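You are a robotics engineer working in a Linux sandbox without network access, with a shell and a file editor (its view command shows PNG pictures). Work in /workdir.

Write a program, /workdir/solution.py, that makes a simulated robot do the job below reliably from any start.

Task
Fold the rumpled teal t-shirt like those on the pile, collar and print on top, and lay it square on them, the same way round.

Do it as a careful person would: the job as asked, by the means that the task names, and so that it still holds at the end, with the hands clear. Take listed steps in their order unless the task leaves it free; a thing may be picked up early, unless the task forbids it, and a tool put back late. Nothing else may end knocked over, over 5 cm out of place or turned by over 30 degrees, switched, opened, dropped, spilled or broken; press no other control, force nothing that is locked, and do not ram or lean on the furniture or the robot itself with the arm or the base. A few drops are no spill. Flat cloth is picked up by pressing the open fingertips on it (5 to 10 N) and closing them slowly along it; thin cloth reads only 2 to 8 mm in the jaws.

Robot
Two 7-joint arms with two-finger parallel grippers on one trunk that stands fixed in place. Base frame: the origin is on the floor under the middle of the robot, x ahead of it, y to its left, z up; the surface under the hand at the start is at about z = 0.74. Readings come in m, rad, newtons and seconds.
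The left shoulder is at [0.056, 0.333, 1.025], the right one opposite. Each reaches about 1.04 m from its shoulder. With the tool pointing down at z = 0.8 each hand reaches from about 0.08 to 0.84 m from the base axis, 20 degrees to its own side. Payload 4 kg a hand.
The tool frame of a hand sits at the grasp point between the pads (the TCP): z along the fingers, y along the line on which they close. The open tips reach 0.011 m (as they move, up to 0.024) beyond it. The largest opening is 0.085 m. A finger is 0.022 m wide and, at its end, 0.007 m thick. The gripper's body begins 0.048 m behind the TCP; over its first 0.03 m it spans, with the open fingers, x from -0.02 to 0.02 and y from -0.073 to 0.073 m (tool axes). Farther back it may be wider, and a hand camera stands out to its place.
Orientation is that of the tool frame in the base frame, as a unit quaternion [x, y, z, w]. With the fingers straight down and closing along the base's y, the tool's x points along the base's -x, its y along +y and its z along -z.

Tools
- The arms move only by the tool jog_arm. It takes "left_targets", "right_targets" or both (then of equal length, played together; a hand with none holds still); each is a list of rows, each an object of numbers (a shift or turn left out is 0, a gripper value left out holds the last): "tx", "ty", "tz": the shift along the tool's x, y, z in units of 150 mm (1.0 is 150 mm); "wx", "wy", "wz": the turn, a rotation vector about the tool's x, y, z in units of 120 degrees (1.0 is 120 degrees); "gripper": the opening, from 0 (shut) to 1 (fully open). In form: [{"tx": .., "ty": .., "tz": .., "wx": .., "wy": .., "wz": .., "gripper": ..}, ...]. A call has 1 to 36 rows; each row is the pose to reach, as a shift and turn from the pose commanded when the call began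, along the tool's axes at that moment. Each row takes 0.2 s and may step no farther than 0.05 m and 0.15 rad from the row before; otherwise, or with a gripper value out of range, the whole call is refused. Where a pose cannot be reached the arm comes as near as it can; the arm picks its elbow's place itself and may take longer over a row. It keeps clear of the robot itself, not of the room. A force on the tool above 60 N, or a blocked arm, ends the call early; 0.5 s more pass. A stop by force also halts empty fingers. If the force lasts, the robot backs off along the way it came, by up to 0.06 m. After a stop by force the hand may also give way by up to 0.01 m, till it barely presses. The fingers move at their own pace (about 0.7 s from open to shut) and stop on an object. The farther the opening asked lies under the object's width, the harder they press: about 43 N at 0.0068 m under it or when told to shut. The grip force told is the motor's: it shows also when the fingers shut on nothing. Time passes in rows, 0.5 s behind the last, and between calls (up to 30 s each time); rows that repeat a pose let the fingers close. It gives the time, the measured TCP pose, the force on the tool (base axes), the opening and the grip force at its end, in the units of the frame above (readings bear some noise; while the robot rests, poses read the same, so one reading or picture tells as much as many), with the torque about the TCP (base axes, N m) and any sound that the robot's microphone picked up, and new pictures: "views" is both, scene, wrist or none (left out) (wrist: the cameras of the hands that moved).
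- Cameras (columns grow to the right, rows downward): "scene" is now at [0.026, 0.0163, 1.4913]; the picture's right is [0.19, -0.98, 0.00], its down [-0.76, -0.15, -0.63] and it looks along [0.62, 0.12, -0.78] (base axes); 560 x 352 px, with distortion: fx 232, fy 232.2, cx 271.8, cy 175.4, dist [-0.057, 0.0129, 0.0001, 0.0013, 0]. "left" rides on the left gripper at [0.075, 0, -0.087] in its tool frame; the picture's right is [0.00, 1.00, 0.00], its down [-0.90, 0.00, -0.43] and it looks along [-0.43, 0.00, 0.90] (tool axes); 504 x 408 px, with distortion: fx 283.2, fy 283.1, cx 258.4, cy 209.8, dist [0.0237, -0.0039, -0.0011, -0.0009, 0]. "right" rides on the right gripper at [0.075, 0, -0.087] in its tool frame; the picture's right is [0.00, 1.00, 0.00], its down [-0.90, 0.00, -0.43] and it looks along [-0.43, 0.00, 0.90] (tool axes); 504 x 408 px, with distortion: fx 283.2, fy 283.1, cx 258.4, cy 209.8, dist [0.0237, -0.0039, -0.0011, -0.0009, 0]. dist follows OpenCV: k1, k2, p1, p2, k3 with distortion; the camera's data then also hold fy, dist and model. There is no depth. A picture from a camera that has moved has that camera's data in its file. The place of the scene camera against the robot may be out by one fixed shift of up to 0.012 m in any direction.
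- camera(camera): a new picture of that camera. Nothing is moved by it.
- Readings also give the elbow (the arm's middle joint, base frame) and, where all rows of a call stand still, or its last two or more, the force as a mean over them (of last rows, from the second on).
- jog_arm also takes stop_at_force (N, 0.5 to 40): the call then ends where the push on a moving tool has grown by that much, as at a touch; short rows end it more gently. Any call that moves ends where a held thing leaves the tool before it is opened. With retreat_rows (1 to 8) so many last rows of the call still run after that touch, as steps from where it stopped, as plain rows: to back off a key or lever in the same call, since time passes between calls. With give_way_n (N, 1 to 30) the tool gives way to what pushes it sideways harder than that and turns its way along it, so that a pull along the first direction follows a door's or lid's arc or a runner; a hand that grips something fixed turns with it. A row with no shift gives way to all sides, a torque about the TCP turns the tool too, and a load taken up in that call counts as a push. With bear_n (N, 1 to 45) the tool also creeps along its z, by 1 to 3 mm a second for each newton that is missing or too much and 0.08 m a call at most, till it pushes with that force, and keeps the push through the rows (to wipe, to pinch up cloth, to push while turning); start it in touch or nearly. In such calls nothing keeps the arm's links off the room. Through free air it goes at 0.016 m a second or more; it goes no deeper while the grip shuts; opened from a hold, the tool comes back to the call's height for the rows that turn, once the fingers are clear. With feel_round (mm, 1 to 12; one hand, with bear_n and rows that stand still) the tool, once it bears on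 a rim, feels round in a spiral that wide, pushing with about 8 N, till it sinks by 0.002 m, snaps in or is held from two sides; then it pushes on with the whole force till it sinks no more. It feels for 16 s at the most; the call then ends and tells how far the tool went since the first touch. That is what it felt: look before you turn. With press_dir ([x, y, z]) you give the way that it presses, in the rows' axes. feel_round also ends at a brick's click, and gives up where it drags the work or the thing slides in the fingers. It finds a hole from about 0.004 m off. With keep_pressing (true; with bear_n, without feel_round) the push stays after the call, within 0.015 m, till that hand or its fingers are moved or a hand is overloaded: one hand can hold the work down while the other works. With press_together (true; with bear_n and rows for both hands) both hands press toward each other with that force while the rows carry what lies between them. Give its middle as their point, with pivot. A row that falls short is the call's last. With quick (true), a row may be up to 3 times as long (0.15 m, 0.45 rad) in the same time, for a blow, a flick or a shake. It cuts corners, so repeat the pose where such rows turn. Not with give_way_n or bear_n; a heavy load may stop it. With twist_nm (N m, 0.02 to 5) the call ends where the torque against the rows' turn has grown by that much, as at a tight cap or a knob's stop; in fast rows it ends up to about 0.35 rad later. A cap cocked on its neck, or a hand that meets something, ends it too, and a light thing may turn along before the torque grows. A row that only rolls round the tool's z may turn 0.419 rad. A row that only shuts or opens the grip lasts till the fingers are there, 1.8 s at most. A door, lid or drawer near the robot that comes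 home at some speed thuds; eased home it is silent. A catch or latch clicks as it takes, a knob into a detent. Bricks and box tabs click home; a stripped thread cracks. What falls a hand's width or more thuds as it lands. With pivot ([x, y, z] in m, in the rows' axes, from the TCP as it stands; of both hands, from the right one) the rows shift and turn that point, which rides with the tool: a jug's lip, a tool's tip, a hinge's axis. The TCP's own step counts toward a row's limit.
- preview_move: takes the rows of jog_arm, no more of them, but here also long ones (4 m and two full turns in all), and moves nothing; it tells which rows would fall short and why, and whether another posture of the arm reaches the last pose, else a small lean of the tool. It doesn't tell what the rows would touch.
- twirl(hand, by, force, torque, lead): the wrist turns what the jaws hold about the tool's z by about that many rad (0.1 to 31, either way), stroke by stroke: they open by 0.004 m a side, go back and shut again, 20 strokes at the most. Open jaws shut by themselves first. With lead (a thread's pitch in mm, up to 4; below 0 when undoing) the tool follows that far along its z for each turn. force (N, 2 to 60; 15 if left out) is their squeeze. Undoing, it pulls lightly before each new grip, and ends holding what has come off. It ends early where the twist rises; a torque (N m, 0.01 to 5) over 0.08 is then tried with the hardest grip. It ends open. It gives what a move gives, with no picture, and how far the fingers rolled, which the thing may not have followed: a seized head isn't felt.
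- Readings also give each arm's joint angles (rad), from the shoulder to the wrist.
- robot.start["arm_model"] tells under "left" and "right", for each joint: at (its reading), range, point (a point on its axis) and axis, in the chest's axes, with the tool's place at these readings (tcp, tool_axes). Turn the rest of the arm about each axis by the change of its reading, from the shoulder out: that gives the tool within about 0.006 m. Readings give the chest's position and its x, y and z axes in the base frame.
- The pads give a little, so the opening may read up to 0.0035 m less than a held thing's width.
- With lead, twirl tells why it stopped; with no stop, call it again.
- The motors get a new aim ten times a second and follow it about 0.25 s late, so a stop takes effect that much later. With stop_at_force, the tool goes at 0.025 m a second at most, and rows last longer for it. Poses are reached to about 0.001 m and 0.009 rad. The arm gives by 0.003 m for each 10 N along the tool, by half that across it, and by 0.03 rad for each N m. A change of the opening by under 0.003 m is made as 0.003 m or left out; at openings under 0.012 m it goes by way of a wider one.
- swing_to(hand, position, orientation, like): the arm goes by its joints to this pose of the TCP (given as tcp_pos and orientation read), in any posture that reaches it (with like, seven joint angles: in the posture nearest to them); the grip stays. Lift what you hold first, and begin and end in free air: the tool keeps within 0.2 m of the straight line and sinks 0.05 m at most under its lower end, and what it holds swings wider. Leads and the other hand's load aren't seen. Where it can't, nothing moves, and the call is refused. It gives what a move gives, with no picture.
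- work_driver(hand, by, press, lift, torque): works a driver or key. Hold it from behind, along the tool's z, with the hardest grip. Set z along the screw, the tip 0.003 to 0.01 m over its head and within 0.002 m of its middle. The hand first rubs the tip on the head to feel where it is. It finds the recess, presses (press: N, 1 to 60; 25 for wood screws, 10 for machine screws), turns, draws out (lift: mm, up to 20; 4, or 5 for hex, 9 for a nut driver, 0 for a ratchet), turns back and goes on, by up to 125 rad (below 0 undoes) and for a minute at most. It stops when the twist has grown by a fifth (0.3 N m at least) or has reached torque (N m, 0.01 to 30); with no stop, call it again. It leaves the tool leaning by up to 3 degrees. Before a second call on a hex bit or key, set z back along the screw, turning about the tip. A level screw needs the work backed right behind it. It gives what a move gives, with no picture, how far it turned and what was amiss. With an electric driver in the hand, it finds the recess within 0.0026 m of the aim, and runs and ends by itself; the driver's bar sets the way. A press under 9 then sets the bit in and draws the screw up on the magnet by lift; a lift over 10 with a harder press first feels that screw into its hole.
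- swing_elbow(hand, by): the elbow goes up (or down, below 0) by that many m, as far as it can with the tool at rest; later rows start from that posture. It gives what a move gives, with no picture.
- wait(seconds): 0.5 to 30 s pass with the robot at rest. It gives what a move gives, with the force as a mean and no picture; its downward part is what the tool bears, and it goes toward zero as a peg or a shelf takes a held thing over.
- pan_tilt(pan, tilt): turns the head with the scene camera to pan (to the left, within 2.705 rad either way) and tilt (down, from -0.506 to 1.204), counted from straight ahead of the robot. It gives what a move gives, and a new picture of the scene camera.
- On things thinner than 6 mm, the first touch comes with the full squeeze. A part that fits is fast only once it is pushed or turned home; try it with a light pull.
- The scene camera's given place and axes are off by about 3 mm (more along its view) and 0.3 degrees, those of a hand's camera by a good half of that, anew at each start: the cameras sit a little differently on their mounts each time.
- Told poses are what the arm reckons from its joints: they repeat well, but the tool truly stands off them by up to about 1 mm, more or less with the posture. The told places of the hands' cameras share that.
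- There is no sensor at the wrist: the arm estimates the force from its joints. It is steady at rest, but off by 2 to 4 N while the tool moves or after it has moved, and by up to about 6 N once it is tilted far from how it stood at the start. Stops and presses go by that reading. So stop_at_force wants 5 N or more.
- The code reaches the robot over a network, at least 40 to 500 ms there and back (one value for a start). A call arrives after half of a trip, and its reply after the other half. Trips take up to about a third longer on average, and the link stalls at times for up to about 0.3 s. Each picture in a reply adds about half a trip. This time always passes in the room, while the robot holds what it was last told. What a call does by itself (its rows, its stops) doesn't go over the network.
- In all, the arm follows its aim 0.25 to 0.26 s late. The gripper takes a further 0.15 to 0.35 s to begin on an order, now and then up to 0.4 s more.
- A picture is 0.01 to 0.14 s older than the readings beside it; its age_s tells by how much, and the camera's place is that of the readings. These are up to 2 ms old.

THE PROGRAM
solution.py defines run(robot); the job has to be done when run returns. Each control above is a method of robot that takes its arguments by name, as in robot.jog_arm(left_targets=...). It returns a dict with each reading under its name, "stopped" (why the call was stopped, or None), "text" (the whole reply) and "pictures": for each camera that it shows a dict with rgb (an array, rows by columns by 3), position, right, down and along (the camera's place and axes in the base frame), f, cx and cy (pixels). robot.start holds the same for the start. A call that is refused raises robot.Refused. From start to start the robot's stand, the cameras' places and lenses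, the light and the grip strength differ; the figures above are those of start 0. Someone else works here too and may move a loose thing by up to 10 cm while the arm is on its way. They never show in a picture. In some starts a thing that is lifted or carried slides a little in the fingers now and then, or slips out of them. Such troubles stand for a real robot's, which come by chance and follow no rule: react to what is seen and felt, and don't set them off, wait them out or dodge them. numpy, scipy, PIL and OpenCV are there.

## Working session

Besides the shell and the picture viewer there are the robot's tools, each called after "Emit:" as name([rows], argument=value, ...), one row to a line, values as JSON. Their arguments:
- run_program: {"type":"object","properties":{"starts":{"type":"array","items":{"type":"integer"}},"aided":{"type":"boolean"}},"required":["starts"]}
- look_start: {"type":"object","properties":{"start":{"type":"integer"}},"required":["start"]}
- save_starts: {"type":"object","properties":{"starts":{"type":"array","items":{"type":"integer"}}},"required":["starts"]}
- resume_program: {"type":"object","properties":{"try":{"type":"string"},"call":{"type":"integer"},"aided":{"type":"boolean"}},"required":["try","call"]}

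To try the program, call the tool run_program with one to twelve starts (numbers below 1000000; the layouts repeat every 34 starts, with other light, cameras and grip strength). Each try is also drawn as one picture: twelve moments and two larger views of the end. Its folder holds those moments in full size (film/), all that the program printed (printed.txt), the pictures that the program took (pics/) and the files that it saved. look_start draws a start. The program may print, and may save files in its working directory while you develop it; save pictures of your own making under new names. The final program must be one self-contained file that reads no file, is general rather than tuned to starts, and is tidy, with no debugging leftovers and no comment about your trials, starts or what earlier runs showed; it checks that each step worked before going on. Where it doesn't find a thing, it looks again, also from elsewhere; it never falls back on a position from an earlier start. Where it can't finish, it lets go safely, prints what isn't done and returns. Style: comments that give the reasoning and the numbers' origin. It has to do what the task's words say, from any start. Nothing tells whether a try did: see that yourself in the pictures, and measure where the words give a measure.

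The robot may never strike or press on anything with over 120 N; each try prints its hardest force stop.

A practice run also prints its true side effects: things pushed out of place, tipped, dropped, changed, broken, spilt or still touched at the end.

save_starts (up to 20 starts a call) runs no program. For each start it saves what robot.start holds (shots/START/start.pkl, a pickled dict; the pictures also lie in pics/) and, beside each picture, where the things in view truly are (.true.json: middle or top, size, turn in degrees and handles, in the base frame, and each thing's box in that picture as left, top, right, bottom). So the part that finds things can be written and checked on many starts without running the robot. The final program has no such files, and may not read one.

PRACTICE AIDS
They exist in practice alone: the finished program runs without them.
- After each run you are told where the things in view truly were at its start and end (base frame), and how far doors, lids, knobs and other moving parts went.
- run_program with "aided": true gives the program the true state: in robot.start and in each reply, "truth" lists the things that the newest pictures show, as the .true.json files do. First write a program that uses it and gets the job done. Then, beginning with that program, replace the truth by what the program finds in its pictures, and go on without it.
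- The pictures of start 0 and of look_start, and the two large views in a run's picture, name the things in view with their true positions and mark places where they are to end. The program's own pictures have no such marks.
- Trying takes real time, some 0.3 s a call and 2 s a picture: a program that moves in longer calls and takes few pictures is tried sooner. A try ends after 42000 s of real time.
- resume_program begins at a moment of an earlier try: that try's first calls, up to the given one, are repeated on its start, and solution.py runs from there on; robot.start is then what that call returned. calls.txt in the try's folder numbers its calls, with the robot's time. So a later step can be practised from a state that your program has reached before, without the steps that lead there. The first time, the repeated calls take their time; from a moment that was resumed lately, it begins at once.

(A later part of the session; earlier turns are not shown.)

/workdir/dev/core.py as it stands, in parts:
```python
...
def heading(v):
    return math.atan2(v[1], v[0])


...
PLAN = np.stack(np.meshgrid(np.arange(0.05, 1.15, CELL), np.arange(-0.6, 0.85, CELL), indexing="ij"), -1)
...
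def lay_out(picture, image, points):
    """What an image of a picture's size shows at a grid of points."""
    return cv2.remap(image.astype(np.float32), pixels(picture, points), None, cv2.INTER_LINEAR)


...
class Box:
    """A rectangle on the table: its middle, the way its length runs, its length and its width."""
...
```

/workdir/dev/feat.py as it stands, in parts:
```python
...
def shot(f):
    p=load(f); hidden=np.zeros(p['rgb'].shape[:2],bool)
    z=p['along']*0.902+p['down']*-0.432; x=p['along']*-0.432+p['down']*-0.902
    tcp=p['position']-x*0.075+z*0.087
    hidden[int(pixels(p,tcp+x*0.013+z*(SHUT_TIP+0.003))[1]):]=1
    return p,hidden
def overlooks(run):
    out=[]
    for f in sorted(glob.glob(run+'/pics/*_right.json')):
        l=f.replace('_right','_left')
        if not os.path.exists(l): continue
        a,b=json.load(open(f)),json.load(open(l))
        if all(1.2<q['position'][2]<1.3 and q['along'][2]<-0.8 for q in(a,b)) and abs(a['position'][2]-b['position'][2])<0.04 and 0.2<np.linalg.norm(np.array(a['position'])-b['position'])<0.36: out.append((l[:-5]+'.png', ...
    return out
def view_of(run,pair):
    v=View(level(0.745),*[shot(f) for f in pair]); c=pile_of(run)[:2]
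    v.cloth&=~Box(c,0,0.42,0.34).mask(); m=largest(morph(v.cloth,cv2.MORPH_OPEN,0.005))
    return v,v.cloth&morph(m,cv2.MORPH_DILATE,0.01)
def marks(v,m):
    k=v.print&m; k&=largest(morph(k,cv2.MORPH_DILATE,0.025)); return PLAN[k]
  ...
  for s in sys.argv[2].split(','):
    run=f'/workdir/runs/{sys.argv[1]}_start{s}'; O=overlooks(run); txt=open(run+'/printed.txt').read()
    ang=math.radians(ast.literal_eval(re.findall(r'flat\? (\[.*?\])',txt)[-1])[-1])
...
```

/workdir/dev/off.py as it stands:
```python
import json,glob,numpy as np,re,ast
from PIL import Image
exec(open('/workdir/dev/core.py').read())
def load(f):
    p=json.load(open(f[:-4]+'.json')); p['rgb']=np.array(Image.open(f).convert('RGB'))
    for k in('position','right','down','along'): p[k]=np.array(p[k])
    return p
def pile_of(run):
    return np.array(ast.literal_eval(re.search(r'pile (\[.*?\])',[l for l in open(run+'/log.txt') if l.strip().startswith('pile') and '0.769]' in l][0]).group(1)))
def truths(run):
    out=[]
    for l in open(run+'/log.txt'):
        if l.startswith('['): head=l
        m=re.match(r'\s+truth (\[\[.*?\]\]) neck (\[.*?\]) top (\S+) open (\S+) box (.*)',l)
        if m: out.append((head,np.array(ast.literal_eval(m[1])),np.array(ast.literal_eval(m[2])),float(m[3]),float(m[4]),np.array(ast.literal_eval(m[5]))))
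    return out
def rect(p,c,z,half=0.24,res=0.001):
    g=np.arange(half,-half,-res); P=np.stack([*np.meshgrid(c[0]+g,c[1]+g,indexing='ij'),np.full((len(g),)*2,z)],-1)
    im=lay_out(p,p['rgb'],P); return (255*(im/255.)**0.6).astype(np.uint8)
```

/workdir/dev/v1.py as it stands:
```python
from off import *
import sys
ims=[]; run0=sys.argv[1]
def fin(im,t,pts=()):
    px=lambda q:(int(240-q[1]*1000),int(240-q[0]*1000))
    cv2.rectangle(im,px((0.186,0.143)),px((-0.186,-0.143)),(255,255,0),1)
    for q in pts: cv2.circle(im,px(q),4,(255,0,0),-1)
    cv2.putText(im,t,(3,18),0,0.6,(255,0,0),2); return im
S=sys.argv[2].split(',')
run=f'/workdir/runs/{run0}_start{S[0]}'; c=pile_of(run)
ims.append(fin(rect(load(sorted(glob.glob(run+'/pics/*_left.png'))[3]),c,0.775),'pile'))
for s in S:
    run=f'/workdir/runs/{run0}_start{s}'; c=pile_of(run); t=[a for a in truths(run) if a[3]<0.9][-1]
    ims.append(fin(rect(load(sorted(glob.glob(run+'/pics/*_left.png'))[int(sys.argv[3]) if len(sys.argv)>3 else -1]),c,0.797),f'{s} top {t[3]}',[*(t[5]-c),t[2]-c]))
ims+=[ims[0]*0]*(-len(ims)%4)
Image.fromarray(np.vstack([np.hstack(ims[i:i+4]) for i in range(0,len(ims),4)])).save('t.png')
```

Emit:
run_program(starts=[14,16,26,27,28,29,30,31,32,33,34,35], aided=true)

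```text
start 14: the program ran to its end; ended at 254 s after 78 calls; force stops 0; side effects: none; picture: runs/014_start14/film.png
truly, at the start (base frame, m): teal t-shirt middle [0.464, 0.029, 0.781], its own corners (two of the hem, then the upper outer ends) [[0.607, 0.035, 0.742], [0.47, 0.012, 0.741], [0.518, 0.131, 0.743], [0.556, -0.021, 0.741]], the middle of its top edge [0.33, -0.011, 0.749], 13% lying open; folded teal t-shirt middle [0.404, 0.466, 0.769], turned -89.0 degrees; folded teal t-shirt middle [0.409, 0.472, 0.75], turned -91.0 degrees
truly, at the end (base frame, m): teal t-shirt middle [0.377, 0.471, 0.791], its own corners (two of the hem, then the upper outer ends) [[0.47, 0.459, 0.783], [0.497, 0.387, 0.791], [0.435, 0.527, 0.789], [0.418, 0.413, 0.784]], the middle of its top edge [0.569, 0.465, 0.781], 29% lying open
{'GATE': 1.5, 'nonew': 5500, 'DEEPER': 0.008, 'redo': 0}
table [0.739, 0.195, -0.36] pile [0.777, 0.397, 0.471, 0.0, 0.356, 0.284, 0.164, 656.0]
  shoulders? no print or short
  grip [6.7]
  grip [8.0]
  span 0.54
  grip [3.8]
  apart [0.321, 0.316, -0.058]
both 95 3154
  span 0.336
spread 117 4350
  shoulders? ok collar,climb,wide [0.199, 0.054, 0.165, -0.165]
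  shoulders? ok collar,climb,wide [0.198, -0.011, 0.165, -0.16]
  grip [7.0, 4.8]
  span 0.319
shaken 150 5613
  flat? ok w,taper,climb,l-r,stray,below,ang [0.434, -0.209, -0.037, -0.031, 0.003, 0.289, -183.551]
  flat? ok w,taper,climb,l-r,stray,below,ang [0.44, -0.22, -0.147, -0.029, 0.004, 0.297, -183.958]
  grip [8.3, 7.7]
  span 0.426
halved 180 6903
  half? ok extra,climb,stray,tops,sides [0.006, 0.054, 0.002, 0.33, 0.34, 0.25, 0.223]
table [0.739, 0.195, -0.36] pile [0.777, 0.397, 0.471, 0.0, 0.356, 0.284, 0.164, 653.0]
  half? ok extra,climb,stray,tops,sides [0.007, 0.04, 0.001, 0.333, 0.34, 0.246, 0.228]
  grip [9.0, 8.0]
stacked 223 8648
square? True far,left,near,right [0.007, -0.001, 0.019, -0.001] print [0.005, -0.005, -0.008, 1.089] top 0.824
patted 248 9219
square? True far,left,near,right [0.007, 0.004, 0.017, -0.001] print [0.006, -0.005, -0.006, 1.044] top 0.817

start 16: the program ran to its end; ended at 265 s after 83 calls; force stops 0; side effects: crew shirt is still touched; picture: runs/014_start16/film.png
truly, at the start (base frame, m): teal t-shirt middle [0.512, 0.023, 0.781], its own corners (two of the hem, then the upper outer ends) [[0.461, 0.157, 0.742], [0.526, 0.034, 0.741], [0.398, 0.042, 0.743], [0.53, 0.126, 0.741]], the middle of its top edge [0.591, -0.092, 0.749], 13% lying open; folded teal t-shirt middle [0.453, 0.466, 0.769], turned -89.0 degrees; folded teal t-shirt middle [0.459, 0.473, 0.75], turned -91.0 degrees
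truly, at the end (base frame, m): teal t-shirt middle [0.441, 0.467, 0.791], its own corners (two of the hem, then the upper outer ends) [[0.567, 0.444, 0.783], [0.584, 0.418, 0.781], [0.499, 0.505, 0.788], [0.455, 0.424, 0.78]], the middle of its top edge [0.626, 0.484, 0.781], 28% lying open; folded teal t-shirt middle [0.453, 0.466, 0.769], turned -89.0 degrees; folded teal t-shirt middle [0.459, 0.472, 0.75], turned -91.0 degrees
{'GATE': 1.5, 'nonew': 5500, 'DEEPER': 0.008, 'redo': 1, 'WIDE': 0.14, 'DROP': 0.05}
table [0.739, 0.253, -0.36] pile [0.771, 0.451, 0.47, 0.0, 0.359, 0.286, 0.166, 695.0]
  shoulders? no print or short
  grip [7.2]
  grip [3.6]
  span 0.56
  grip [6.5]
  apart [0.343, 0.309, -0.151]
both 94 3013
  span 0.382
spread 117 4347
  shoulders? ok collar,climb,wide [0.185, -0.042, 0.14, -0.14]
  shoulders? ok collar,climb,wide [0.182, 0.001, 0.14, -0.14]
  grip [5.0, 6.5]
  span 0.27
shaken 148 5485
  flat? ok w,taper,climb,l-r,stray,below,ang [0.437, -0.118, 0.013, 0.021, 0.002, 0.272, 1.953]
  flat? ok w,taper,climb,l-r,stray,below,ang [0.433, -0.122, -0.004, 0.017, 0.001, 0.255, 2.02]
  grip [6.1, 4.7]
  span 0.43
halved 178 6867
  half? ok extra,climb,stray,tops,sides [-0.003, -0.032, 0.002, 0.316, 0.331, 0.253, 0.229]
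table [0.739, 0.253, -0.36] pile [0.771, 0.451, 0.469, 0.01, 0.359, 0.286, 0.165, 678.0]
  half? ok extra,climb,stray,tops,sides [-0.003, 0.001, 0.002, 0.327, 0.326, 0.247, 0.227]
  grip [7.2, 6.1]
stacked 222 8635
square? True far,left,near,right [0.011, 0.004, 0.008, 0.003] print [0.003, -0.002, -0.038, 1.004] top 0.821
patted 246 9384
square? True far,left,near,right [0.007, 0.006, 0.008, 0.002] print [0.002, -0.004, -0.02, 1.016] top 0.817
redo 258 9455
UPSET Missed('the left fingers closed on nothing')

start 26: the program ran to its end; ended at 236 s after 78 calls; force stops 0; side effects: none; picture: runs/014_start26/film.png
truly, at the start (base frame, m): teal t-shirt middle [0.463, 0.022, 0.781], its own corners (two of the hem, then the upper outer ends) [[0.354, 0.114, 0.742], [0.47, 0.038, 0.741], [0.354, -0.017, 0.743], [0.429, 0.121, 0.741]], the middle of its top edge [0.589, -0.04, 0.749], 13% lying open; folded teal t-shirt middle [0.404, 0.466, 0.769], turned -89.0 degrees; folded teal t-shirt middle [0.409, 0.472, 0.75], turned -91.0 degrees
truly, at the end (base frame, m): teal t-shirt middle [0.379, 0.465, 0.792], its own corners (two of the hem, then the upper outer ends) [[0.466, 0.423, 0.78], [0.508, 0.341, 0.791], [0.401, 0.517, 0.798], [0.455, 0.436, 0.78]], the middle of its top edge [0.557, 0.449, 0.781], 27% lying open
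{'GATE': 1.5, 'nonew': 5500, 'DEEPER': 0.008, 'redo': 0}
table [0.74, 0.19, -0.358] pile [0.774, 0.4, 0.469, 0.0, 0.361, 0.284, 0.167, 635.0]
  shoulders? no print or short
  grip [7.3]
  grip [4.5]
  span 0.567
  grip [3.5]
  apart [0.35, 0.307, -0.169]
both 88 3151
  span 0.404
spread 109 4279
  shoulders? ok collar,climb,wide [0.165, -0.108, 0.165, -0.165]
  shoulders? ok collar,climb,wide [0.162, -0.074, 0.165, -0.165]
  grip [6.7, 6.7]
  span 0.339
shaken 140 5344
  flat? ok w,taper,climb,l-r,stray,below,ang [0.454, -0.006, -0.078, 0.008, 0.003, 0.28, -1.625]
  flat? ok w,taper,climb,l-r,stray,below,ang [0.453, -0.011, -0.133, 0.006, 0.002, 0.278, -2.116]
  grip [8.0, 8.0]
  span 0.426
halved 168 6526
  half? ok extra,climb,stray,tops,sides [0.003, 0.091, 0.003, 0.324, 0.333, 0.273, 0.245]
table [0.74, 0.19, -0.358] pile [0.774, 0.401, 0.469, 0.0, 0.359, 0.284, 0.164, 638.0]
  half? ok extra,climb,stray,tops,sides [0.005, 0.097, 0.002, 0.322, 0.339, 0.267, 0.246]
  grip [8.8, 7.3]
stacked 208 8237
square? True far,left,near,right [-0.003, -0.003, 0.017, 0.007] print [0.013, -0.015, 0.033, 1.034] top 0.833
patted 231 8951
square? True far,left,near,right [-0.003, -0.003, 0.009, 0.007] print [0.011, -0.012, 0.055, 1.034] top 0.818

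start 27: the program ran to its end; ended at 148 s after 46 calls; force stops 0; side effects: none; picture: runs/014_start27/film.png
truly, at the start (base frame, m): teal t-shirt middle [0.463, 0.022, 0.781], its own corners (two of the hem, then the upper outer ends) [[0.359, 0.119, 0.742], [0.471, 0.038, 0.741], [0.353, -0.011, 0.743], [0.434, 0.122, 0.741]], the middle of its top edge [0.585, -0.047, 0.749], 13% lying open; folded teal t-shirt middle [0.404, 0.466, 0.769], turned -89.0 degrees; folded teal t-shirt middle [0.409, 0.472, 0.75], turned -91.0 degrees
truly, at the end (base frame, m): teal t-shirt middle [0.504, 0.068, 0.76], its own corners (two of the hem, then the upper outer ends) [[0.385, -0.11, 0.752], [0.579, -0.127, 0.75], [0.642, -0.042, 0.742], [0.389, 0.304, 0.754]], the middle of its top edge [0.51, 0.246, 0.754], 31% lying open; folded teal t-shirt middle [0.404, 0.466, 0.769], turned -89.0 degrees; folded teal t-shirt middle [0.409, 0.472, 0.75], turned -91.0 degrees
{'GATE': 1.5, 'nonew': 5500, 'DEEPER': 0.008, 'redo': 1, 'WIDE': 0.19, 'DROP': 0.075}
table [0.739, 0.198, -0.353] pile [0.771, 0.402, 0.471, 0.009, 0.361, 0.287, 0.166, 657.0]
  shoulders? no print or short
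  grip [8.4]
  grip [6.0]
  span 0.542
  grip [2.8]
  apart [0.383, 0.364, -0.118]
both 92 3154
  span 0.413
spread 113 4410
  shoulders? ok collar,climb,wide [0.188, -0.276, 0.19, -0.155]
  shoulders? ok collar,climb,wide [0.181, -0.28, 0.19, -0.16]
  grip [2.8, 6.8]
UPSET 132 Upset('the shirt has slipped from a hand') ['shake_out', 'stretch', 'carry']
  flat? no w,taper,climb,l-r,stray,below,ang [0.237, 0.396, 0.171, -0.178, 0.028, 0.0, 66.801]
  shoulders? no print or short
limit

start 28: the program ran to its end; ended at 286 s after 78 calls; force stops 0; side effects: none; picture: runs/014_start28/film.png
truly, at the start (base frame, m): teal t-shirt middle [0.463, 0.022, 0.781], its own corners (two of the hem, then the upper outer ends) [[0.365, 0.126, 0.742], [0.472, 0.038, 0.741], [0.351, -0.004, 0.743], [0.44, 0.124, 0.741]], the middle of its top edge [0.581, -0.054, 0.749], 13% lying open; folded teal t-shirt middle [0.403, 0.466, 0.769], turned -89.0 degrees; folded teal t-shirt middle [0.409, 0.473, 0.75], turned -91.0 degrees
truly, at the end (base frame, m): teal t-shirt middle [0.37, 0.469, 0.791], its own corners (two of the hem, then the upper outer ends) [[0.469, 0.482, 0.781], [0.525, 0.393, 0.788], [0.408, 0.523, 0.792], [0.402, 0.445, 0.784]], the middle of its top edge [0.545, 0.42, 0.781], 28% lying open
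{'GATE': 1.5, 'nonew': 5500, 'DEEPER': 0.008, 'redo': 0}
table [0.74, 0.203, -0.36] pile [0.77, 0.407, 0.47, 0.013, 0.361, 0.289, 0.167, 637.0]
  shoulders? no print or short
  grip [7.0]
  grip [5.1]
  span 0.518
  grip [3.5]
  apart [0.286, 0.257, -0.126]
both 104 3679
  span 0.33
spread 128 4726
  shoulders? ok collar,climb,wide [0.156, -0.223, 0.135, -0.165]
  shoulders? ok collar,climb,wide [0.151, -0.3, 0.13, -0.165]
  grip [5.5, 5.1]
  span 0.304
shaken 165 6132
  flat? ok w,taper,climb,l-r,stray,below,ang [0.45, 0.125, -0.159, -0.044, 0.002, 0.295, -5.097]
  flat? ok w,taper,climb,l-r,stray,below,ang [0.442, 0.108, -0.109, -0.069, 0.003, 0.286, -5.312]
  grip [3.9, 4.7]
  span 0.434
halved 201 7358
  half? ok extra,climb,stray,tops,sides [0.008, 0.11, 0.002, 0.325, 0.314, 0.242, 0.244]
table [0.74, 0.203, -0.36] pile [0.77, 0.407, 0.47, 0.0, 0.361, 0.286, 0.166, 641.0]
  half? ok extra,climb,stray,tops,sides [0.009, 0.111, 0.001, 0.333, 0.306, 0.234, 0.248]
  grip [7.4, 6.6]
stacked 249 9380
square? True far,left,near,right [-0.008, 0.009, 0.019, 0.002] print [0.007, -0.011, 0.041, 0.984] top 0.836
patted 278 9963
square? True far,left,near,right [-0.008, 0.009, 0.017, 0.002] print [0.007, -0.011, 0.041, 0.978] top 0.831

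start 29: the program ran to its end; ended at 283 s after 86 calls; force stops 0; side effects: none; picture: runs/014_start29/film.png
truly, at the start (base frame, m): teal t-shirt middle [0.465, 0.029, 0.781], its own corners (two of the hem, then the upper outer ends) [[0.605, -0.001, 0.742], [0.466, 0.011, 0.741], [0.543, 0.114, 0.743], [0.542, -0.042, 0.741]], the middle of its top edge [0.325, 0.024, 0.749], 13% lying open; folded teal t-shirt middle [0.404, 0.466, 0.769], turned -89.0 degrees; folded teal t-shirt middle [0.409, 0.472, 0.75], turned -91.0 degrees
truly, at the end (base frame, m): teal t-shirt middle [0.367, 0.466, 0.794], its own corners (two of the hem, then the upper outer ends) [[0.439, 0.414, 0.787], [0.496, 0.347, 0.79], [0.385, 0.493, 0.801], [0.454, 0.422, 0.789]], the middle of its top edge [0.547, 0.456, 0.781], 27% lying open
{'GATE': 1.5, 'nonew': 5500, 'DEEPER': 0.008, 'redo': 0, 'WIDE': 0.14, 'DROP': 0.05}
table [0.74, 0.188, -0.363] pile [0.776, 0.399, 0.469, 0.0, 0.359, 0.284, 0.166, 610.0]
  shoulders? no print or short
  grip [7.2]
  grip [7.6]
  span 0.475
  grip [7.6]
  span 0.567
  grip [3.6]
  apart [0.349, 0.312, 0.155]
both 121 5411
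  span 0.409
spread 143 7228
  shoulders? ok collar,climb,wide [0.191, -0.097, 0.14, -0.125]
  shoulders? ok collar,climb,wide [0.19, -0.122, 0.14, -0.135]
  grip [3.6, 5.6]
  span 0.255
shaken 177 8327
  flat? ok w,taper,climb,l-r,stray,below,ang [0.365, 0.187, -0.079, -0.008, 0.008, 0.278, 178.681]
  flat? ok w,taper,climb,l-r,stray,below,ang [0.362, 0.178, -0.101, -0.01, 0.008, 0.254, -181.625]
  grip [4.4, 6.8]
  span 0.426
halved 209 9313
  half? ok extra,climb,stray,tops,sides [0.005, 0.019, 0.001, 0.32, 0.338, 0.255, 0.193]
table [0.74, 0.188, -0.363] pile [0.776, 0.399, 0.469, 0.0, 0.359, 0.284, 0.166, 601.0]
  half? ok extra,climb,stray,tops,sides [0.008, 0.019, 0.002, 0.319, 0.334, 0.248, 0.207]
  grip [7.2, 7.6]
stacked 251 10300
square? True far,left,near,right [-0.008, -0.003, 0.022, 0.007] print [0.015, 0.002, 0.057, 0.952] top 0.832
patted 277 10819
square? True far,left,near,right [-0.008, -0.001, 0.022, 0.004] print [0.015, 0.005, 0.079, 0.952] top 0.822

start 30: the program ran to its end; ended at 278 s after 86 calls; force stops 0; side effects: none; picture: runs/014_start30/film.png
truly, at the start (base frame, m): teal t-shirt middle [0.461, 0.026, 0.781], its own corners (two of the hem, then the upper outer ends) [[0.53, 0.151, 0.742], [0.479, 0.023, 0.741], [0.402, 0.125, 0.743], [0.551, 0.08, 0.741]], the middle of its top edge [0.426, -0.109, 0.749], 13% lying open; folded teal t-shirt middle [0.403, 0.466, 0.769], turned -89.0 degrees; folded teal t-shirt middle [0.409, 0.473, 0.75], turned -91.0 degrees
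truly, at the end (base frame, m): teal t-shirt middle [0.378, 0.467, 0.791], its own corners (two of the hem, then the upper outer ends) [[0.489, 0.471, 0.789], [0.508, 0.393, 0.789], [0.394, 0.529, 0.798], [0.454, 0.429, 0.781]], the middle of its top edge [0.559, 0.436, 0.781], 28% lying open
{'GATE': 1.5, 'nonew': 5500, 'DEEPER': 0.008, 'redo': 0, 'WIDE': 0.19, 'DROP': 0.075}
table [0.74, 0.193, -0.365] pile [0.774, 0.4, 0.469, 0.0, 0.356, 0.284, 0.166, 594.0]
  shoulders? no print or short
  grip [8.0]
  grip [8.0]
  span 0.478
  grip [2.4]
  span 0.553
  grip [2.8]
  apart [0.362, 0.327, -0.156]
both 122 5521
  span 0.457
spread 143 6755
  shoulders? ok collar,climb,wide [0.178, -0.162, 0.165, -0.17]
  shoulders? ok collar,climb,wide [0.166, -0.137, 0.175, -0.175]
  grip [3.6, 6.0]
  span 0.398
shaken 174 7696
  flat? ok w,taper,climb,l-r,stray,below,ang [0.466, 0.03, -0.033, -0.006, 0.002, 0.275, -4.763]
  flat? ok w,taper,climb,l-r,stray,below,ang [0.463, 0.023, -0.099, -0.014, 0.003, 0.259, -4.704]
  grip [7.2, 7.6]
  span 0.435
halved 205 8756
  half? ok extra,climb,stray,tops,sides [0.01, 0.056, 0.002, 0.338, 0.343, 0.256, 0.239]
table [0.74, 0.193, -0.365] pile [0.774, 0.399, 0.468, 0.01, 0.356, 0.283, 0.165, 642.0]
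  half? ok extra,climb,stray,tops,sides [0.009, 0.066, 0.001, 0.334, 0.336, 0.251, 0.234]
  grip [7.2, 8.0]
stacked 248 9988
square? True far,left,near,right [0.0, 0.004, 0.008, 0.003] print [0.013, -0.015, 0.043, 1.034] top 0.834
patted 271 10382
square? True far,left,near,right [-0.002, 0.009, 0.008, 0.003] print [0.013, -0.015, 0.041, 1.064] top 0.818

start 31: the program ran to its end; ended at 255 s after 78 calls; force stops 0; side effects: none; picture: runs/014_start31/film.png
truly, at the start (base frame, m): teal t-shirt middle [0.466, 0.029, 0.781], its own corners (two of the hem, then the upper outer ends) [[0.591, -0.04, 0.742], [0.462, 0.011, 0.741], [0.565, 0.088, 0.743], [0.519, -0.061, 0.741]], the middle of its top edge [0.331, 0.065, 0.749], 13% lying open; folded teal t-shirt middle [0.403, 0.466, 0.769], turned -89.0 degrees; folded teal t-shirt middle [0.409, 0.473, 0.75], turned -91.0 degrees
truly, at the end (base frame, m): teal t-shirt middle [0.338, 0.483, 0.791], its own corners (two of the hem, then the upper outer ends) [[0.302, 0.379, 0.783], [0.292, 0.566, 0.799], [0.416, 0.485, 0.799], [0.444, 0.448, 0.78]], the middle of its top edge [0.553, 0.487, 0.781], 30% lying open
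{'GATE': 1.5, 'nonew': 5500, 'DEEPER': 0.008, 'redo': 0}
table [0.74, 0.193, -0.35] pile [0.772, 0.403, 0.472, 0.01, 0.359, 0.286, 0.166, 658.0]
  shoulders? no print or short
  grip [6.8]
  grip [6.0]
  span 0.496
  grip [3.2]
  apart [0.298, 0.288, 0.074]
both 97 3568
  span 0.329
spread 118 4844
  shoulders? ok collar,climb,wide [0.178, 0.08, 0.165, -0.15]
  shoulders? ok collar,climb,wide [0.177, 0.23, 0.165, -0.15]
  grip [3.2, 2.4]
  span 0.325
shaken 149 5910
  flat? ok w,taper,climb,l-r,stray,below,ang [0.417, 0.084, -0.196, 0.008, 0.003, 0.276, -4.387]
  flat? ok w,taper,climb,l-r,stray,below,ang [0.422, 0.088, -0.307, 0.001, 0.004, 0.274, -5.036]
  grip [3.2, 3.2]
  span 0.429
halved 179 7128
  half? ok extra,climb,stray,tops,sides [0.006, 0.126, 0.002, 0.297, 0.331, 0.286, 0.201]
table [0.74, 0.193, -0.35] pile [0.772, 0.402, 0.47, 0.011, 0.356, 0.284, 0.165, 660.0]
  half? ok extra,climb,stray,tops,sides [0.006, 0.138, 0.002, 0.298, 0.33, 0.285, 0.203]
  grip [6.8, 8.0]
stacked 223 8905
square? False far,left,near,right [-0.004, 0.005, 0.062, 0.009] print [0.002, 0.002, 0.027, 1.021] top 0.831
patted 248 9647
square? False far,left,near,right [-0.006, 0.008, 0.057, 0.007] print [0.002, 0.003, 0.039, 0.995] top 0.824

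start 32: the program ran to its end; ended at 317 s after 106 calls; force stops 0; side effects: none; picture: runs/014_start32/film.png
truly, at the start (base frame, m): teal t-shirt middle [0.463, 0.028, 0.781], its own corners (two of the hem, then the upper outer ends) [[0.593, 0.087, 0.742], [0.474, 0.015, 0.741], [0.475, 0.143, 0.743], [0.567, 0.016, 0.741]], the middle of its top edge [0.352, -0.058, 0.749], 13% lying open; folded teal t-shirt middle [0.403, 0.466, 0.769], turned -89.0 degrees; folded teal t-shirt middle [0.409, 0.473, 0.75], turned -91.0 degrees
truly, at the end (base frame, m): teal t-shirt middle [0.347, 0.469, 0.795], its own corners (two of the hem, then the upper outer ends) [[0.404, 0.4, 0.78], [0.476, 0.356, 0.79], [0.449, 0.438, 0.786], [0.302, 0.427, 0.78]], the middle of its top edge [0.535, 0.55, 0.79], 28% lying open; folded teal t-shirt middle [0.403, 0.466, 0.769], turned -89.0 degrees; folded teal t-shirt middle [0.409, 0.473, 0.75], turned -91.0 degrees
{'GATE': 1.5, 'nonew': 5500, 'DEEPER': 0.008, 'redo': 1, 'WIDE': 0.14, 'DROP': 0.05}
table [0.74, 0.188, -0.363] pile [0.78, 0.399, 0.471, 0.015, 0.356, 0.284, 0.166, 598.0]
  shoulders? no print or short
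  grip [8.0]
  grip [8.0]
  span 0.519
  grip [4.8]
  apart [0.312, 0.306, -0.062]
both 94 2970
  span 0.338
spread 115 4112
  shoulders? ok collar,climb,wide [0.183, 0.026, 0.14, -0.105]
  shoulders? ok collar,climb,wide [0.191, 0.027, 0.14, -0.095]
  grip [6.0, 5.2]
  span 0.224
shaken 146 5388
  flat? ok w,taper,climb,l-r,stray,below,ang [0.379, 0.127, 0.099, 0.06, 0.002, 0.3, 180.067]
  flat? ok w,taper,climb,l-r,stray,below,ang [0.383, 0.194, -0.101, 0.061, 0.004, 0.297, -181.573]
  grip [6.4, 5.6]
  span 0.427
halved 178 6739
  half? ok extra,climb,stray,tops,sides [-0.001, 0.057, 0.001, 0.288, 0.31, 0.273, 0.173]
table [0.74, 0.188, -0.363] pile [0.78, 0.402, 0.472, 0.013, 0.356, 0.282, 0.165, 572.0]
  half? ok extra,climb,stray,tops,sides [0.004, 0.088, 0.002, 0.296, 0.308, 0.274, 0.177]
  grip [6.4, 7.6]
stacked 222 8731
square? False far,left,near,right [-0.011, 0.009, 0.035, 0.022] print [-0.048, 0.021, -0.238, 1.08] top 0.849
UPSET 236 Upset('stopped in row 2 (left hand): the held thing left the tool; the commanded pose is now the measured one') ['<lambda>', 'pat_down', 'move', 'move', 'play']
UPSET 248 Missed('the left fingers closed on nothing') ['take_top', 'close_on']
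UPSET 258 Missed('the left fingers closed on nothing') ['take_top', 'close_on']
UPSET 270 Missed('the left fingers closed on nothing') ['take_top', 'close_on']
UPSET 280 Missed('the left fingers closed on nothing') ['take_top', 'close_on']
UPSET 292 Missed('the left fingers closed on nothing') ['take_top', 'close_on']
UPSET 303 Missed('the left fingers closed on nothing') ['take_top', 'close_on']
redo 310 9827
UPSET Missed('the left fingers closed on nothing')

start 33: the program ran to its end; ended at 167 s after 55 calls; force stops 0; side effects: none; picture: runs/014_start33/film.png
truly, at the start (base frame, m): teal t-shirt middle [0.462, 0.022, 0.781], its own corners (two of the hem, then the upper outer ends) [[0.386, 0.143, 0.742], [0.474, 0.036, 0.741], [0.347, 0.018, 0.743], [0.459, 0.127, 0.741]], the middle of its top edge [0.563, -0.075, 0.749], 13% lying open; folded teal t-shirt middle [0.404, 0.466, 0.769], turned -89.0 degrees; folded teal t-shirt middle [0.409, 0.472, 0.75], turned -91.0 degrees
truly, at the end (base frame, m): teal t-shirt middle [0.542, 0.148, 0.767], its own corners (two of the hem, then the upper outer ends) [[0.477, 0.173, 0.745], [0.582, 0.019, 0.748], [0.59, -0.024, 0.741], [0.479, 0.306, 0.742]], the middle of its top edge [0.556, 0.116, 0.762], 20% lying open; folded teal t-shirt middle [0.404, 0.466, 0.769], turned -89.0 degrees; folded teal t-shirt middle [0.409, 0.472, 0.75], turned -91.0 degrees
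{'GATE': 1.5, 'nonew': 5500, 'DEEPER': 0.008, 'redo': 0, 'WIDE': 0.19, 'DROP': 0.075}
table [0.74, 0.188, -0.36] pile [0.774, 0.399, 0.471, 0.0, 0.359, 0.284, 0.164, 716.0]
  shoulders? no print or short
  grip [7.6]
  grip [8.4]
  span 0.485
  grip [7.6]
  apart [0.293, 0.278, -0.093]
both 88 2958
  span 0.372
spread 109 4223
  shoulders? ok collar,climb,wide [0.184, -0.221, 0.145, -0.18]
  shoulders? ok collar,climb,wide [0.175, -0.286, 0.18, -0.19]
  grip [3.2, 3.6]
  span 0.385
shaken 136 5157
  flat? ok w,taper,climb,l-r,stray,below,ang [0.454, 0.025, -0.089, 0.003, 0.002, 0.257, -4.091]
  flat? ok w,taper,climb,l-r,stray,below,ang [0.454, 0.021, -0.071, -0.005, 0.002, 0.259, -4.171]
  grip [4.1, 7.1]
UPSET 150 Upset('stopped in row 5 (right hand): the held thing left the tool; the commanded pose is now the measured one') ['halve', 'stretch', 'carry', 'move', 'move', 'play']
  flat? no print
  shoulders? no print or short
limit

start 34: the program ran to its end; ended at 386 s after 115 calls; force stops 0; side effects: none; picture: runs/014_start34/film.png
truly, at the start (base frame, m): teal t-shirt middle [0.564, 0.129, 0.781], its own corners (two of the hem, then the upper outer ends) [[0.707, 0.132, 0.742], [0.57, 0.112, 0.741], [0.62, 0.229, 0.743], [0.655, 0.077, 0.741]], the middle of its top edge [0.429, 0.092, 0.749], 13% lying open; folded teal t-shirt middle [0.504, 0.566, 0.769], turned -89.0 degrees; folded teal t-shirt middle [0.509, 0.572, 0.75], turned -91.0 degrees
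truly, at the end (base frame, m): teal t-shirt middle [0.53, 0.057, 0.743], its own corners (two of the hem, then the upper outer ends) [[0.253, 0.225, 0.636], [0.273, -0.08, 0.686], [0.725, -0.126, 0.741], [0.673, 0.211, 0.742]], the middle of its top edge [0.759, -0.031, 0.742], 53% lying open; folded teal t-shirt middle [0.504, 0.566, 0.769], turned -89.0 degrees; folded teal t-shirt middle [0.509, 0.572, 0.75], turned -91.0 degrees
{'GATE': 1.5, 'nonew': 5500, 'DEEPER': 0.008, 'redo': 1}
table [0.74, 0.305, -0.263] pile [0.774, 0.501, 0.569, 0.0, 0.359, 0.284, 0.161, 876.0]
  shoulders? no print or short
  grip [6.3]
  grip [4.8]
  span 0.525
  grip [3.3]
  apart [0.364, 0.34, 0.131]
both 92 3361
  span 0.402
spread 115 4592
  shoulders? ok collar,climb,wide [0.19, 0.11, 0.165, -0.165]
  shoulders? ok collar,climb,wide [0.183, 0.094, 0.165, -0.165]
  grip [6.3, 3.3]
  span 0.325
shaken 144 5587
  flat? ok w,taper,climb,l-r,stray,below,ang [0.427, -0.198, 0.026, 0.007, 0.001, 0.274, 1.457]
  flat? ok w,taper,climb,l-r,stray,below,ang [0.423, -0.222, 0.014, 0.0, 0.001, 0.265, 0.804]
  grip [6.3, 4.5]
  span 0.426
halved 174 6984
  half? ok extra,climb,stray,tops,sides [-0.014, 0.057, 0.003, 0.333, 0.345, 0.243, 0.236]
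table [0.74, 0.305, -0.263] pile [0.774, 0.501, 0.569, 0.01, 0.358, 0.286, 0.162, 861.0]
  half? ok extra,climb,stray,tops,sides [-0.013, 0.023, 0.002, 0.337, 0.347, 0.235, 0.232]
  grip [6.9, 7.5]
stacked 218 8769
square? True far,left,near,right [0.005, -0.001, -0.005, 0.007] print [-0.011, -0.002, -0.038, 0.837] top 0.82
UPSET 238 Upset('stopped in row 2 (left hand): the held thing left the tool; the commanded pose is now the measured one') ['<lambda>', 'pat_down', 'move', 'move', 'play']
  grip [2.1]
  grip [7.2]
  span 0.72
  grip [7.5]
  span 0.606
  grip [7.5]
  span 0.652
  grip [3.3]
  apart [0.294, 0.257, 0.143]
both 361 12400
  span 0.311
spread 384 13096
  shoulders? no collar,climb,wide [0.102, 0.191]
limit

start 35: the program ran to its end; ended at 260 s after 78 calls; force stops 0; side effects: none; picture: runs/014_start35/film.png
truly, at the start (base frame, m): teal t-shirt middle [0.511, 0.024, 0.781], its own corners (two of the hem, then the upper outer ends) [[0.489, 0.165, 0.742], [0.528, 0.032, 0.741], [0.404, 0.066, 0.743], [0.55, 0.121, 0.741]], the middle of its top edge [0.566, -0.105, 0.749], 13% lying open; folded teal t-shirt middle [0.453, 0.466, 0.769], turned -89.0 degrees; folded teal t-shirt middle [0.459, 0.473, 0.75], turned -91.0 degrees
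truly, at the end (base frame, m): teal t-shirt middle [0.429, 0.469, 0.79], its own corners (two of the hem, then the upper outer ends) [[0.543, 0.48, 0.781], [0.541, 0.415, 0.792], [0.494, 0.529, 0.79], [0.466, 0.41, 0.78]], the middle of its top edge [0.612, 0.465, 0.784], 29% lying open
{'GATE': 1.5, 'nonew': 5500, 'DEEPER': 0.008, 'redo': 0}
table [0.74, 0.248, -0.355] pile [0.774, 0.453, 0.471, 0.0, 0.356, 0.284, 0.163, 754.0]
  shoulders? no print or short
  grip [7.7]
  grip [5.9]
  span 0.552
  grip [4.0]
  apart [0.298, 0.268, -0.13]
both 98 3448
  span 0.349
spread 121 4679
  shoulders? ok collar,climb,wide [0.16, -0.122, 0.165, -0.165]
  shoulders? ok collar,climb,wide [0.165, -0.113, 0.165, -0.165]
  grip [4.8, 2.9]
  span 0.342
shaken 153 5767
  flat? ok w,taper,climb,l-r,stray,below,ang [0.44, -0.008, 0.06, -0.014, 0.001, 0.272, -3.297]
  flat? ok w,taper,climb,l-r,stray,below,ang [0.442, -0.028, 0.021, -0.007, 0.001, 0.267, -2.386]
  grip [4.4, 3.5]
  span 0.426
halved 184 7023
  half? ok extra,climb,stray,tops,sides [0.007, 0.01, 0.001, 0.332, 0.323, 0.237, 0.241]
table [0.74, 0.248, -0.355] pile [0.774, 0.45, 0.471, 0.0, 0.356, 0.279, 0.165, 719.0]
  half? ok extra,climb,stray,tops,sides [0.008, 0.001, 0.001, 0.341, 0.328, 0.233, 0.247]
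  grip [7.3, 7.3]
stacked 227 8808
square? True far,left,near,right [0.002, 0.002, 0.007, 0.002] print [0.01, -0.009, -0.021, 1.035] top 0.831
patted 253 9596
square? True far,left,near,right [0.002, 0.007, 0.004, -0.001] print [0.01, -0.009, -0.013, 1.019] top 0.816
```

```bash
cd /workdir/dev; ls ../runs | grep 014; python v1.py 014 14,26,28,29,30,31,35
```

```text
014_start14
014_start16
014_start26
014_start27
014_start28
014_start29
014_start30
014_start31
014_start32
014_start33
014_start34
014_start35
```

View /workdir/dev/t.png

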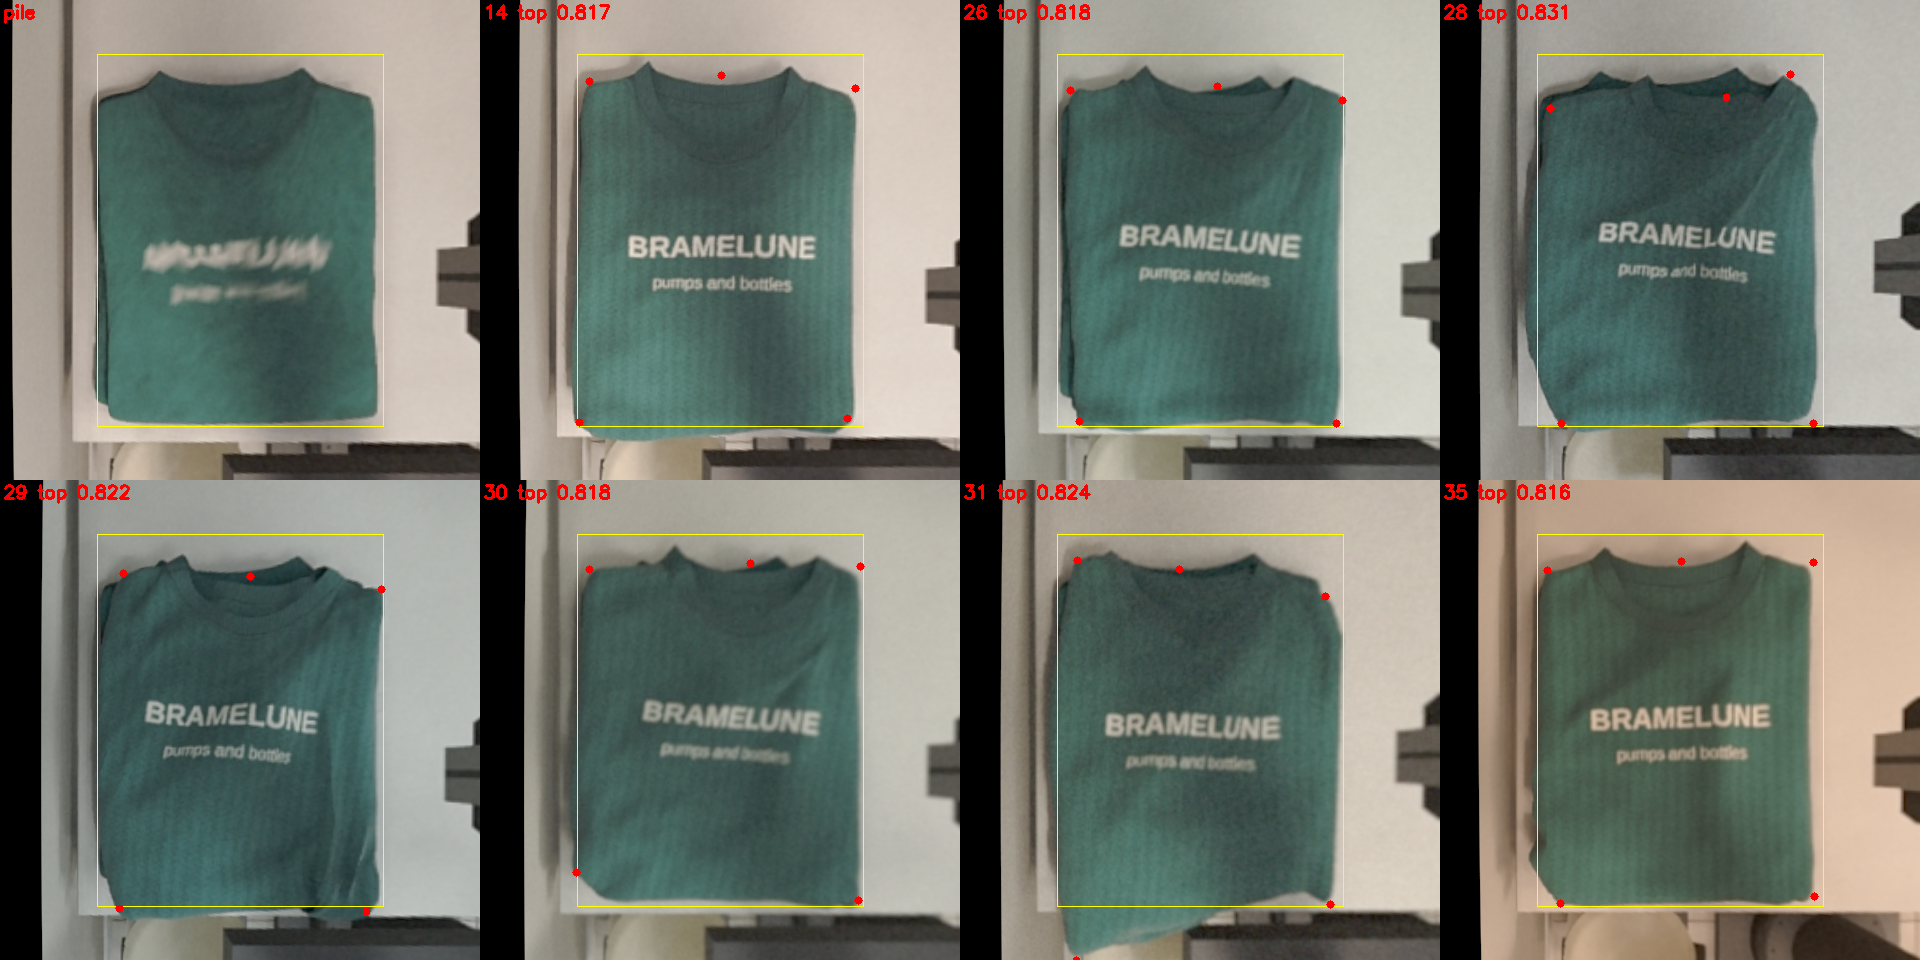

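```bash
cd /workdir/dev; cat feat.py | head -40; cat > v9.py <<'E'
from feat import *
# the three hand-camera overlooks (shoulders, flat, half) rectified with the collar up
ims=[]
for s in sys.argv[2].split(','):
    run=f'/workdir/runs/{sys.argv[1]}_start{s}'; O=overlooks(run)
    O=O[:3] if len(sys.argv)<4 else O[-3:]
    for k in range(3):
        if k>=len(O): ims.append(np.zeros((400,400,3),np.uint8)); continue
        pair=O[k]
        v,m=view_of(run,pair); P=marks(v,m); mid=P.mean(0)
        ang=heading(mid-PLAN[m].mean(0)) if k<2 else math.pi/2
        if k<2: ang=0 if math.cos(ang)>0 else math.pi
        fr=Box(mid,ang); res=0.0019
        a=np.arange(0.25,-0.6,-res)[:400]; b=np.arange(0.38,-0.4,-res)[:400]
        A,B=np.meshgrid(a,b,indexing='ij'); G=np.dstack([mid+np.dstack([A,B])@fr.axes,np.full(A.shape,0.745)])
        im=None; near=np.full(A.shape,np.inf)
        for p,h in v.shots:
            sh=lay_out(p,p['rgb'],G); d=np.linalg.norm(G-p['position'],axis=-1); be=(lay_out(p,~h,G)>0.5)&(d<near); near[be]=d[be]
            im=sh if im is None else np.where(be[...,None],sh,im)
        im=np.ascontiguousarray((255*(im/255.)**0.6).astype(np.uint8)); cv2.line(im,(200,0),(200,400),(255,255,0),1)
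        cv2.putText(im,f'{s}',(3,18),0,0.6,(255,0,0),2); ims.append(im)
ims+=[ims[0]*0]*(-len(ims)%3)
rows=[np.vstack(ims[i:i+3]) for i in range(0,len(ims),3)]
Image.fromarray(np.hstack(rows)).save('t.png')
E
python v9.py 014 28,29,30,31,32
```

```text
from off import *
import sys,os
def shot(f):
    p=load(f); hidden=np.zeros(p['rgb'].shape[:2],bool)
    z=p['along']*0.902+p['down']*-0.432; x=p['along']*-0.432+p['down']*-0.902
    tcp=p['position']-x*0.075+z*0.087
    hidden[int(pixels(p,tcp+x*0.013+z*(SHUT_TIP+0.003))[1]):]=1
    return p,hidden
def overlooks(run):
    out=[]
    for f in sorted(glob.glob(run+'/pics/*_right.json')):
        l=f.replace('_right','_left')
        if not os.path.exists(l): continue
        a,b=json.load(open(f)),json.load(open(l))
        if all(1.2<q['position'][2]<1.3 and q['along'][2]<-0.8 for q in(a,b)) and abs(a['position'][2]-b['position'][2])<0.04 and 0.2<np.linalg.norm(np.array(a['position'])-b['position'])<0.36: out.append((l[:-5]+'.png',f[:-5]+'.png'))
    return out
def view_of(run,pair):
    v=View(level(0.745),*[shot(f) for f in pair]); c=pile_of(run)[:2]
    v.cloth&=~Box(c,0,0.42,0.34).mask(); m=largest(morph(v.cloth,cv2.MORPH_OPEN,0.005))
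    return v,v.cloth&morph(m,cv2.MORPH_DILATE,0.01)
def marks(v,m):
    k=v.print&m; k&=largest(morph(k,cv2.MORPH_DILATE,0.025)); return PLAN[k]
def printshape(P,frame):
    l=frame.local(P); l-=l.mean(0)
    w,u=np.linalg.eigh(l.T@l); pca=math.atan(u[0,1]/u[1,1])
    st=np.linspace(-0.075,0.075,16); top=np.array([l[np.abs(l[:,1]-s)<0.008,0].max(initial=-1) for s in st])
    c=np.polyfit(st,top,2); return pca,c[1],c[0]
if __name__=='__main__':
  for s in sys.argv[2].split(','):
    run=f'/workdir/runs/{sys.argv[1]}_start{s}'; O=overlooks(run); txt=open(run+'/printed.txt').read()
    ang=math.radians(ast.literal_eval(re.findall(r'flat\? (\[.*?\])',txt)[-1])[-1])
    v,m=view_of(run,O[0]); P=marks(v,m); frame=Box(P.mean(0),ang)
    for _ in range(3):
        (left,one,_),(right,two,_)=(edge_of(m,frame,-0.33,-0.13,side) for side in(1,-1)); frame=Box(frame.point(0,(left-right)/2),(one+two)/2,0,left+right)
    fr=Box(P.mean(0),frame.angle+math.pi/2)
    sh=reach_of(m,fr,(0.19,0.139,-0.139,-0.19),-1)
    print(s,len(O),'flat conv',round(one-two,3),'print',np.round(printshape(P,frame),3),'off',frame.local(P.mean(0))[1].round(3),'shoulders',sh.round(3))
    if len(O)>1:
        h=ast.literal_eval(re.findall(r'half\? (\[.*?\])',txt)[-1]); v,m=view_of(run,O[1]); P=marks(v,m)
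        print('       half depth',h[0],'print',np.round(printshape(P,Box(P.mean(0),math.radians(h[2]))),3))
```

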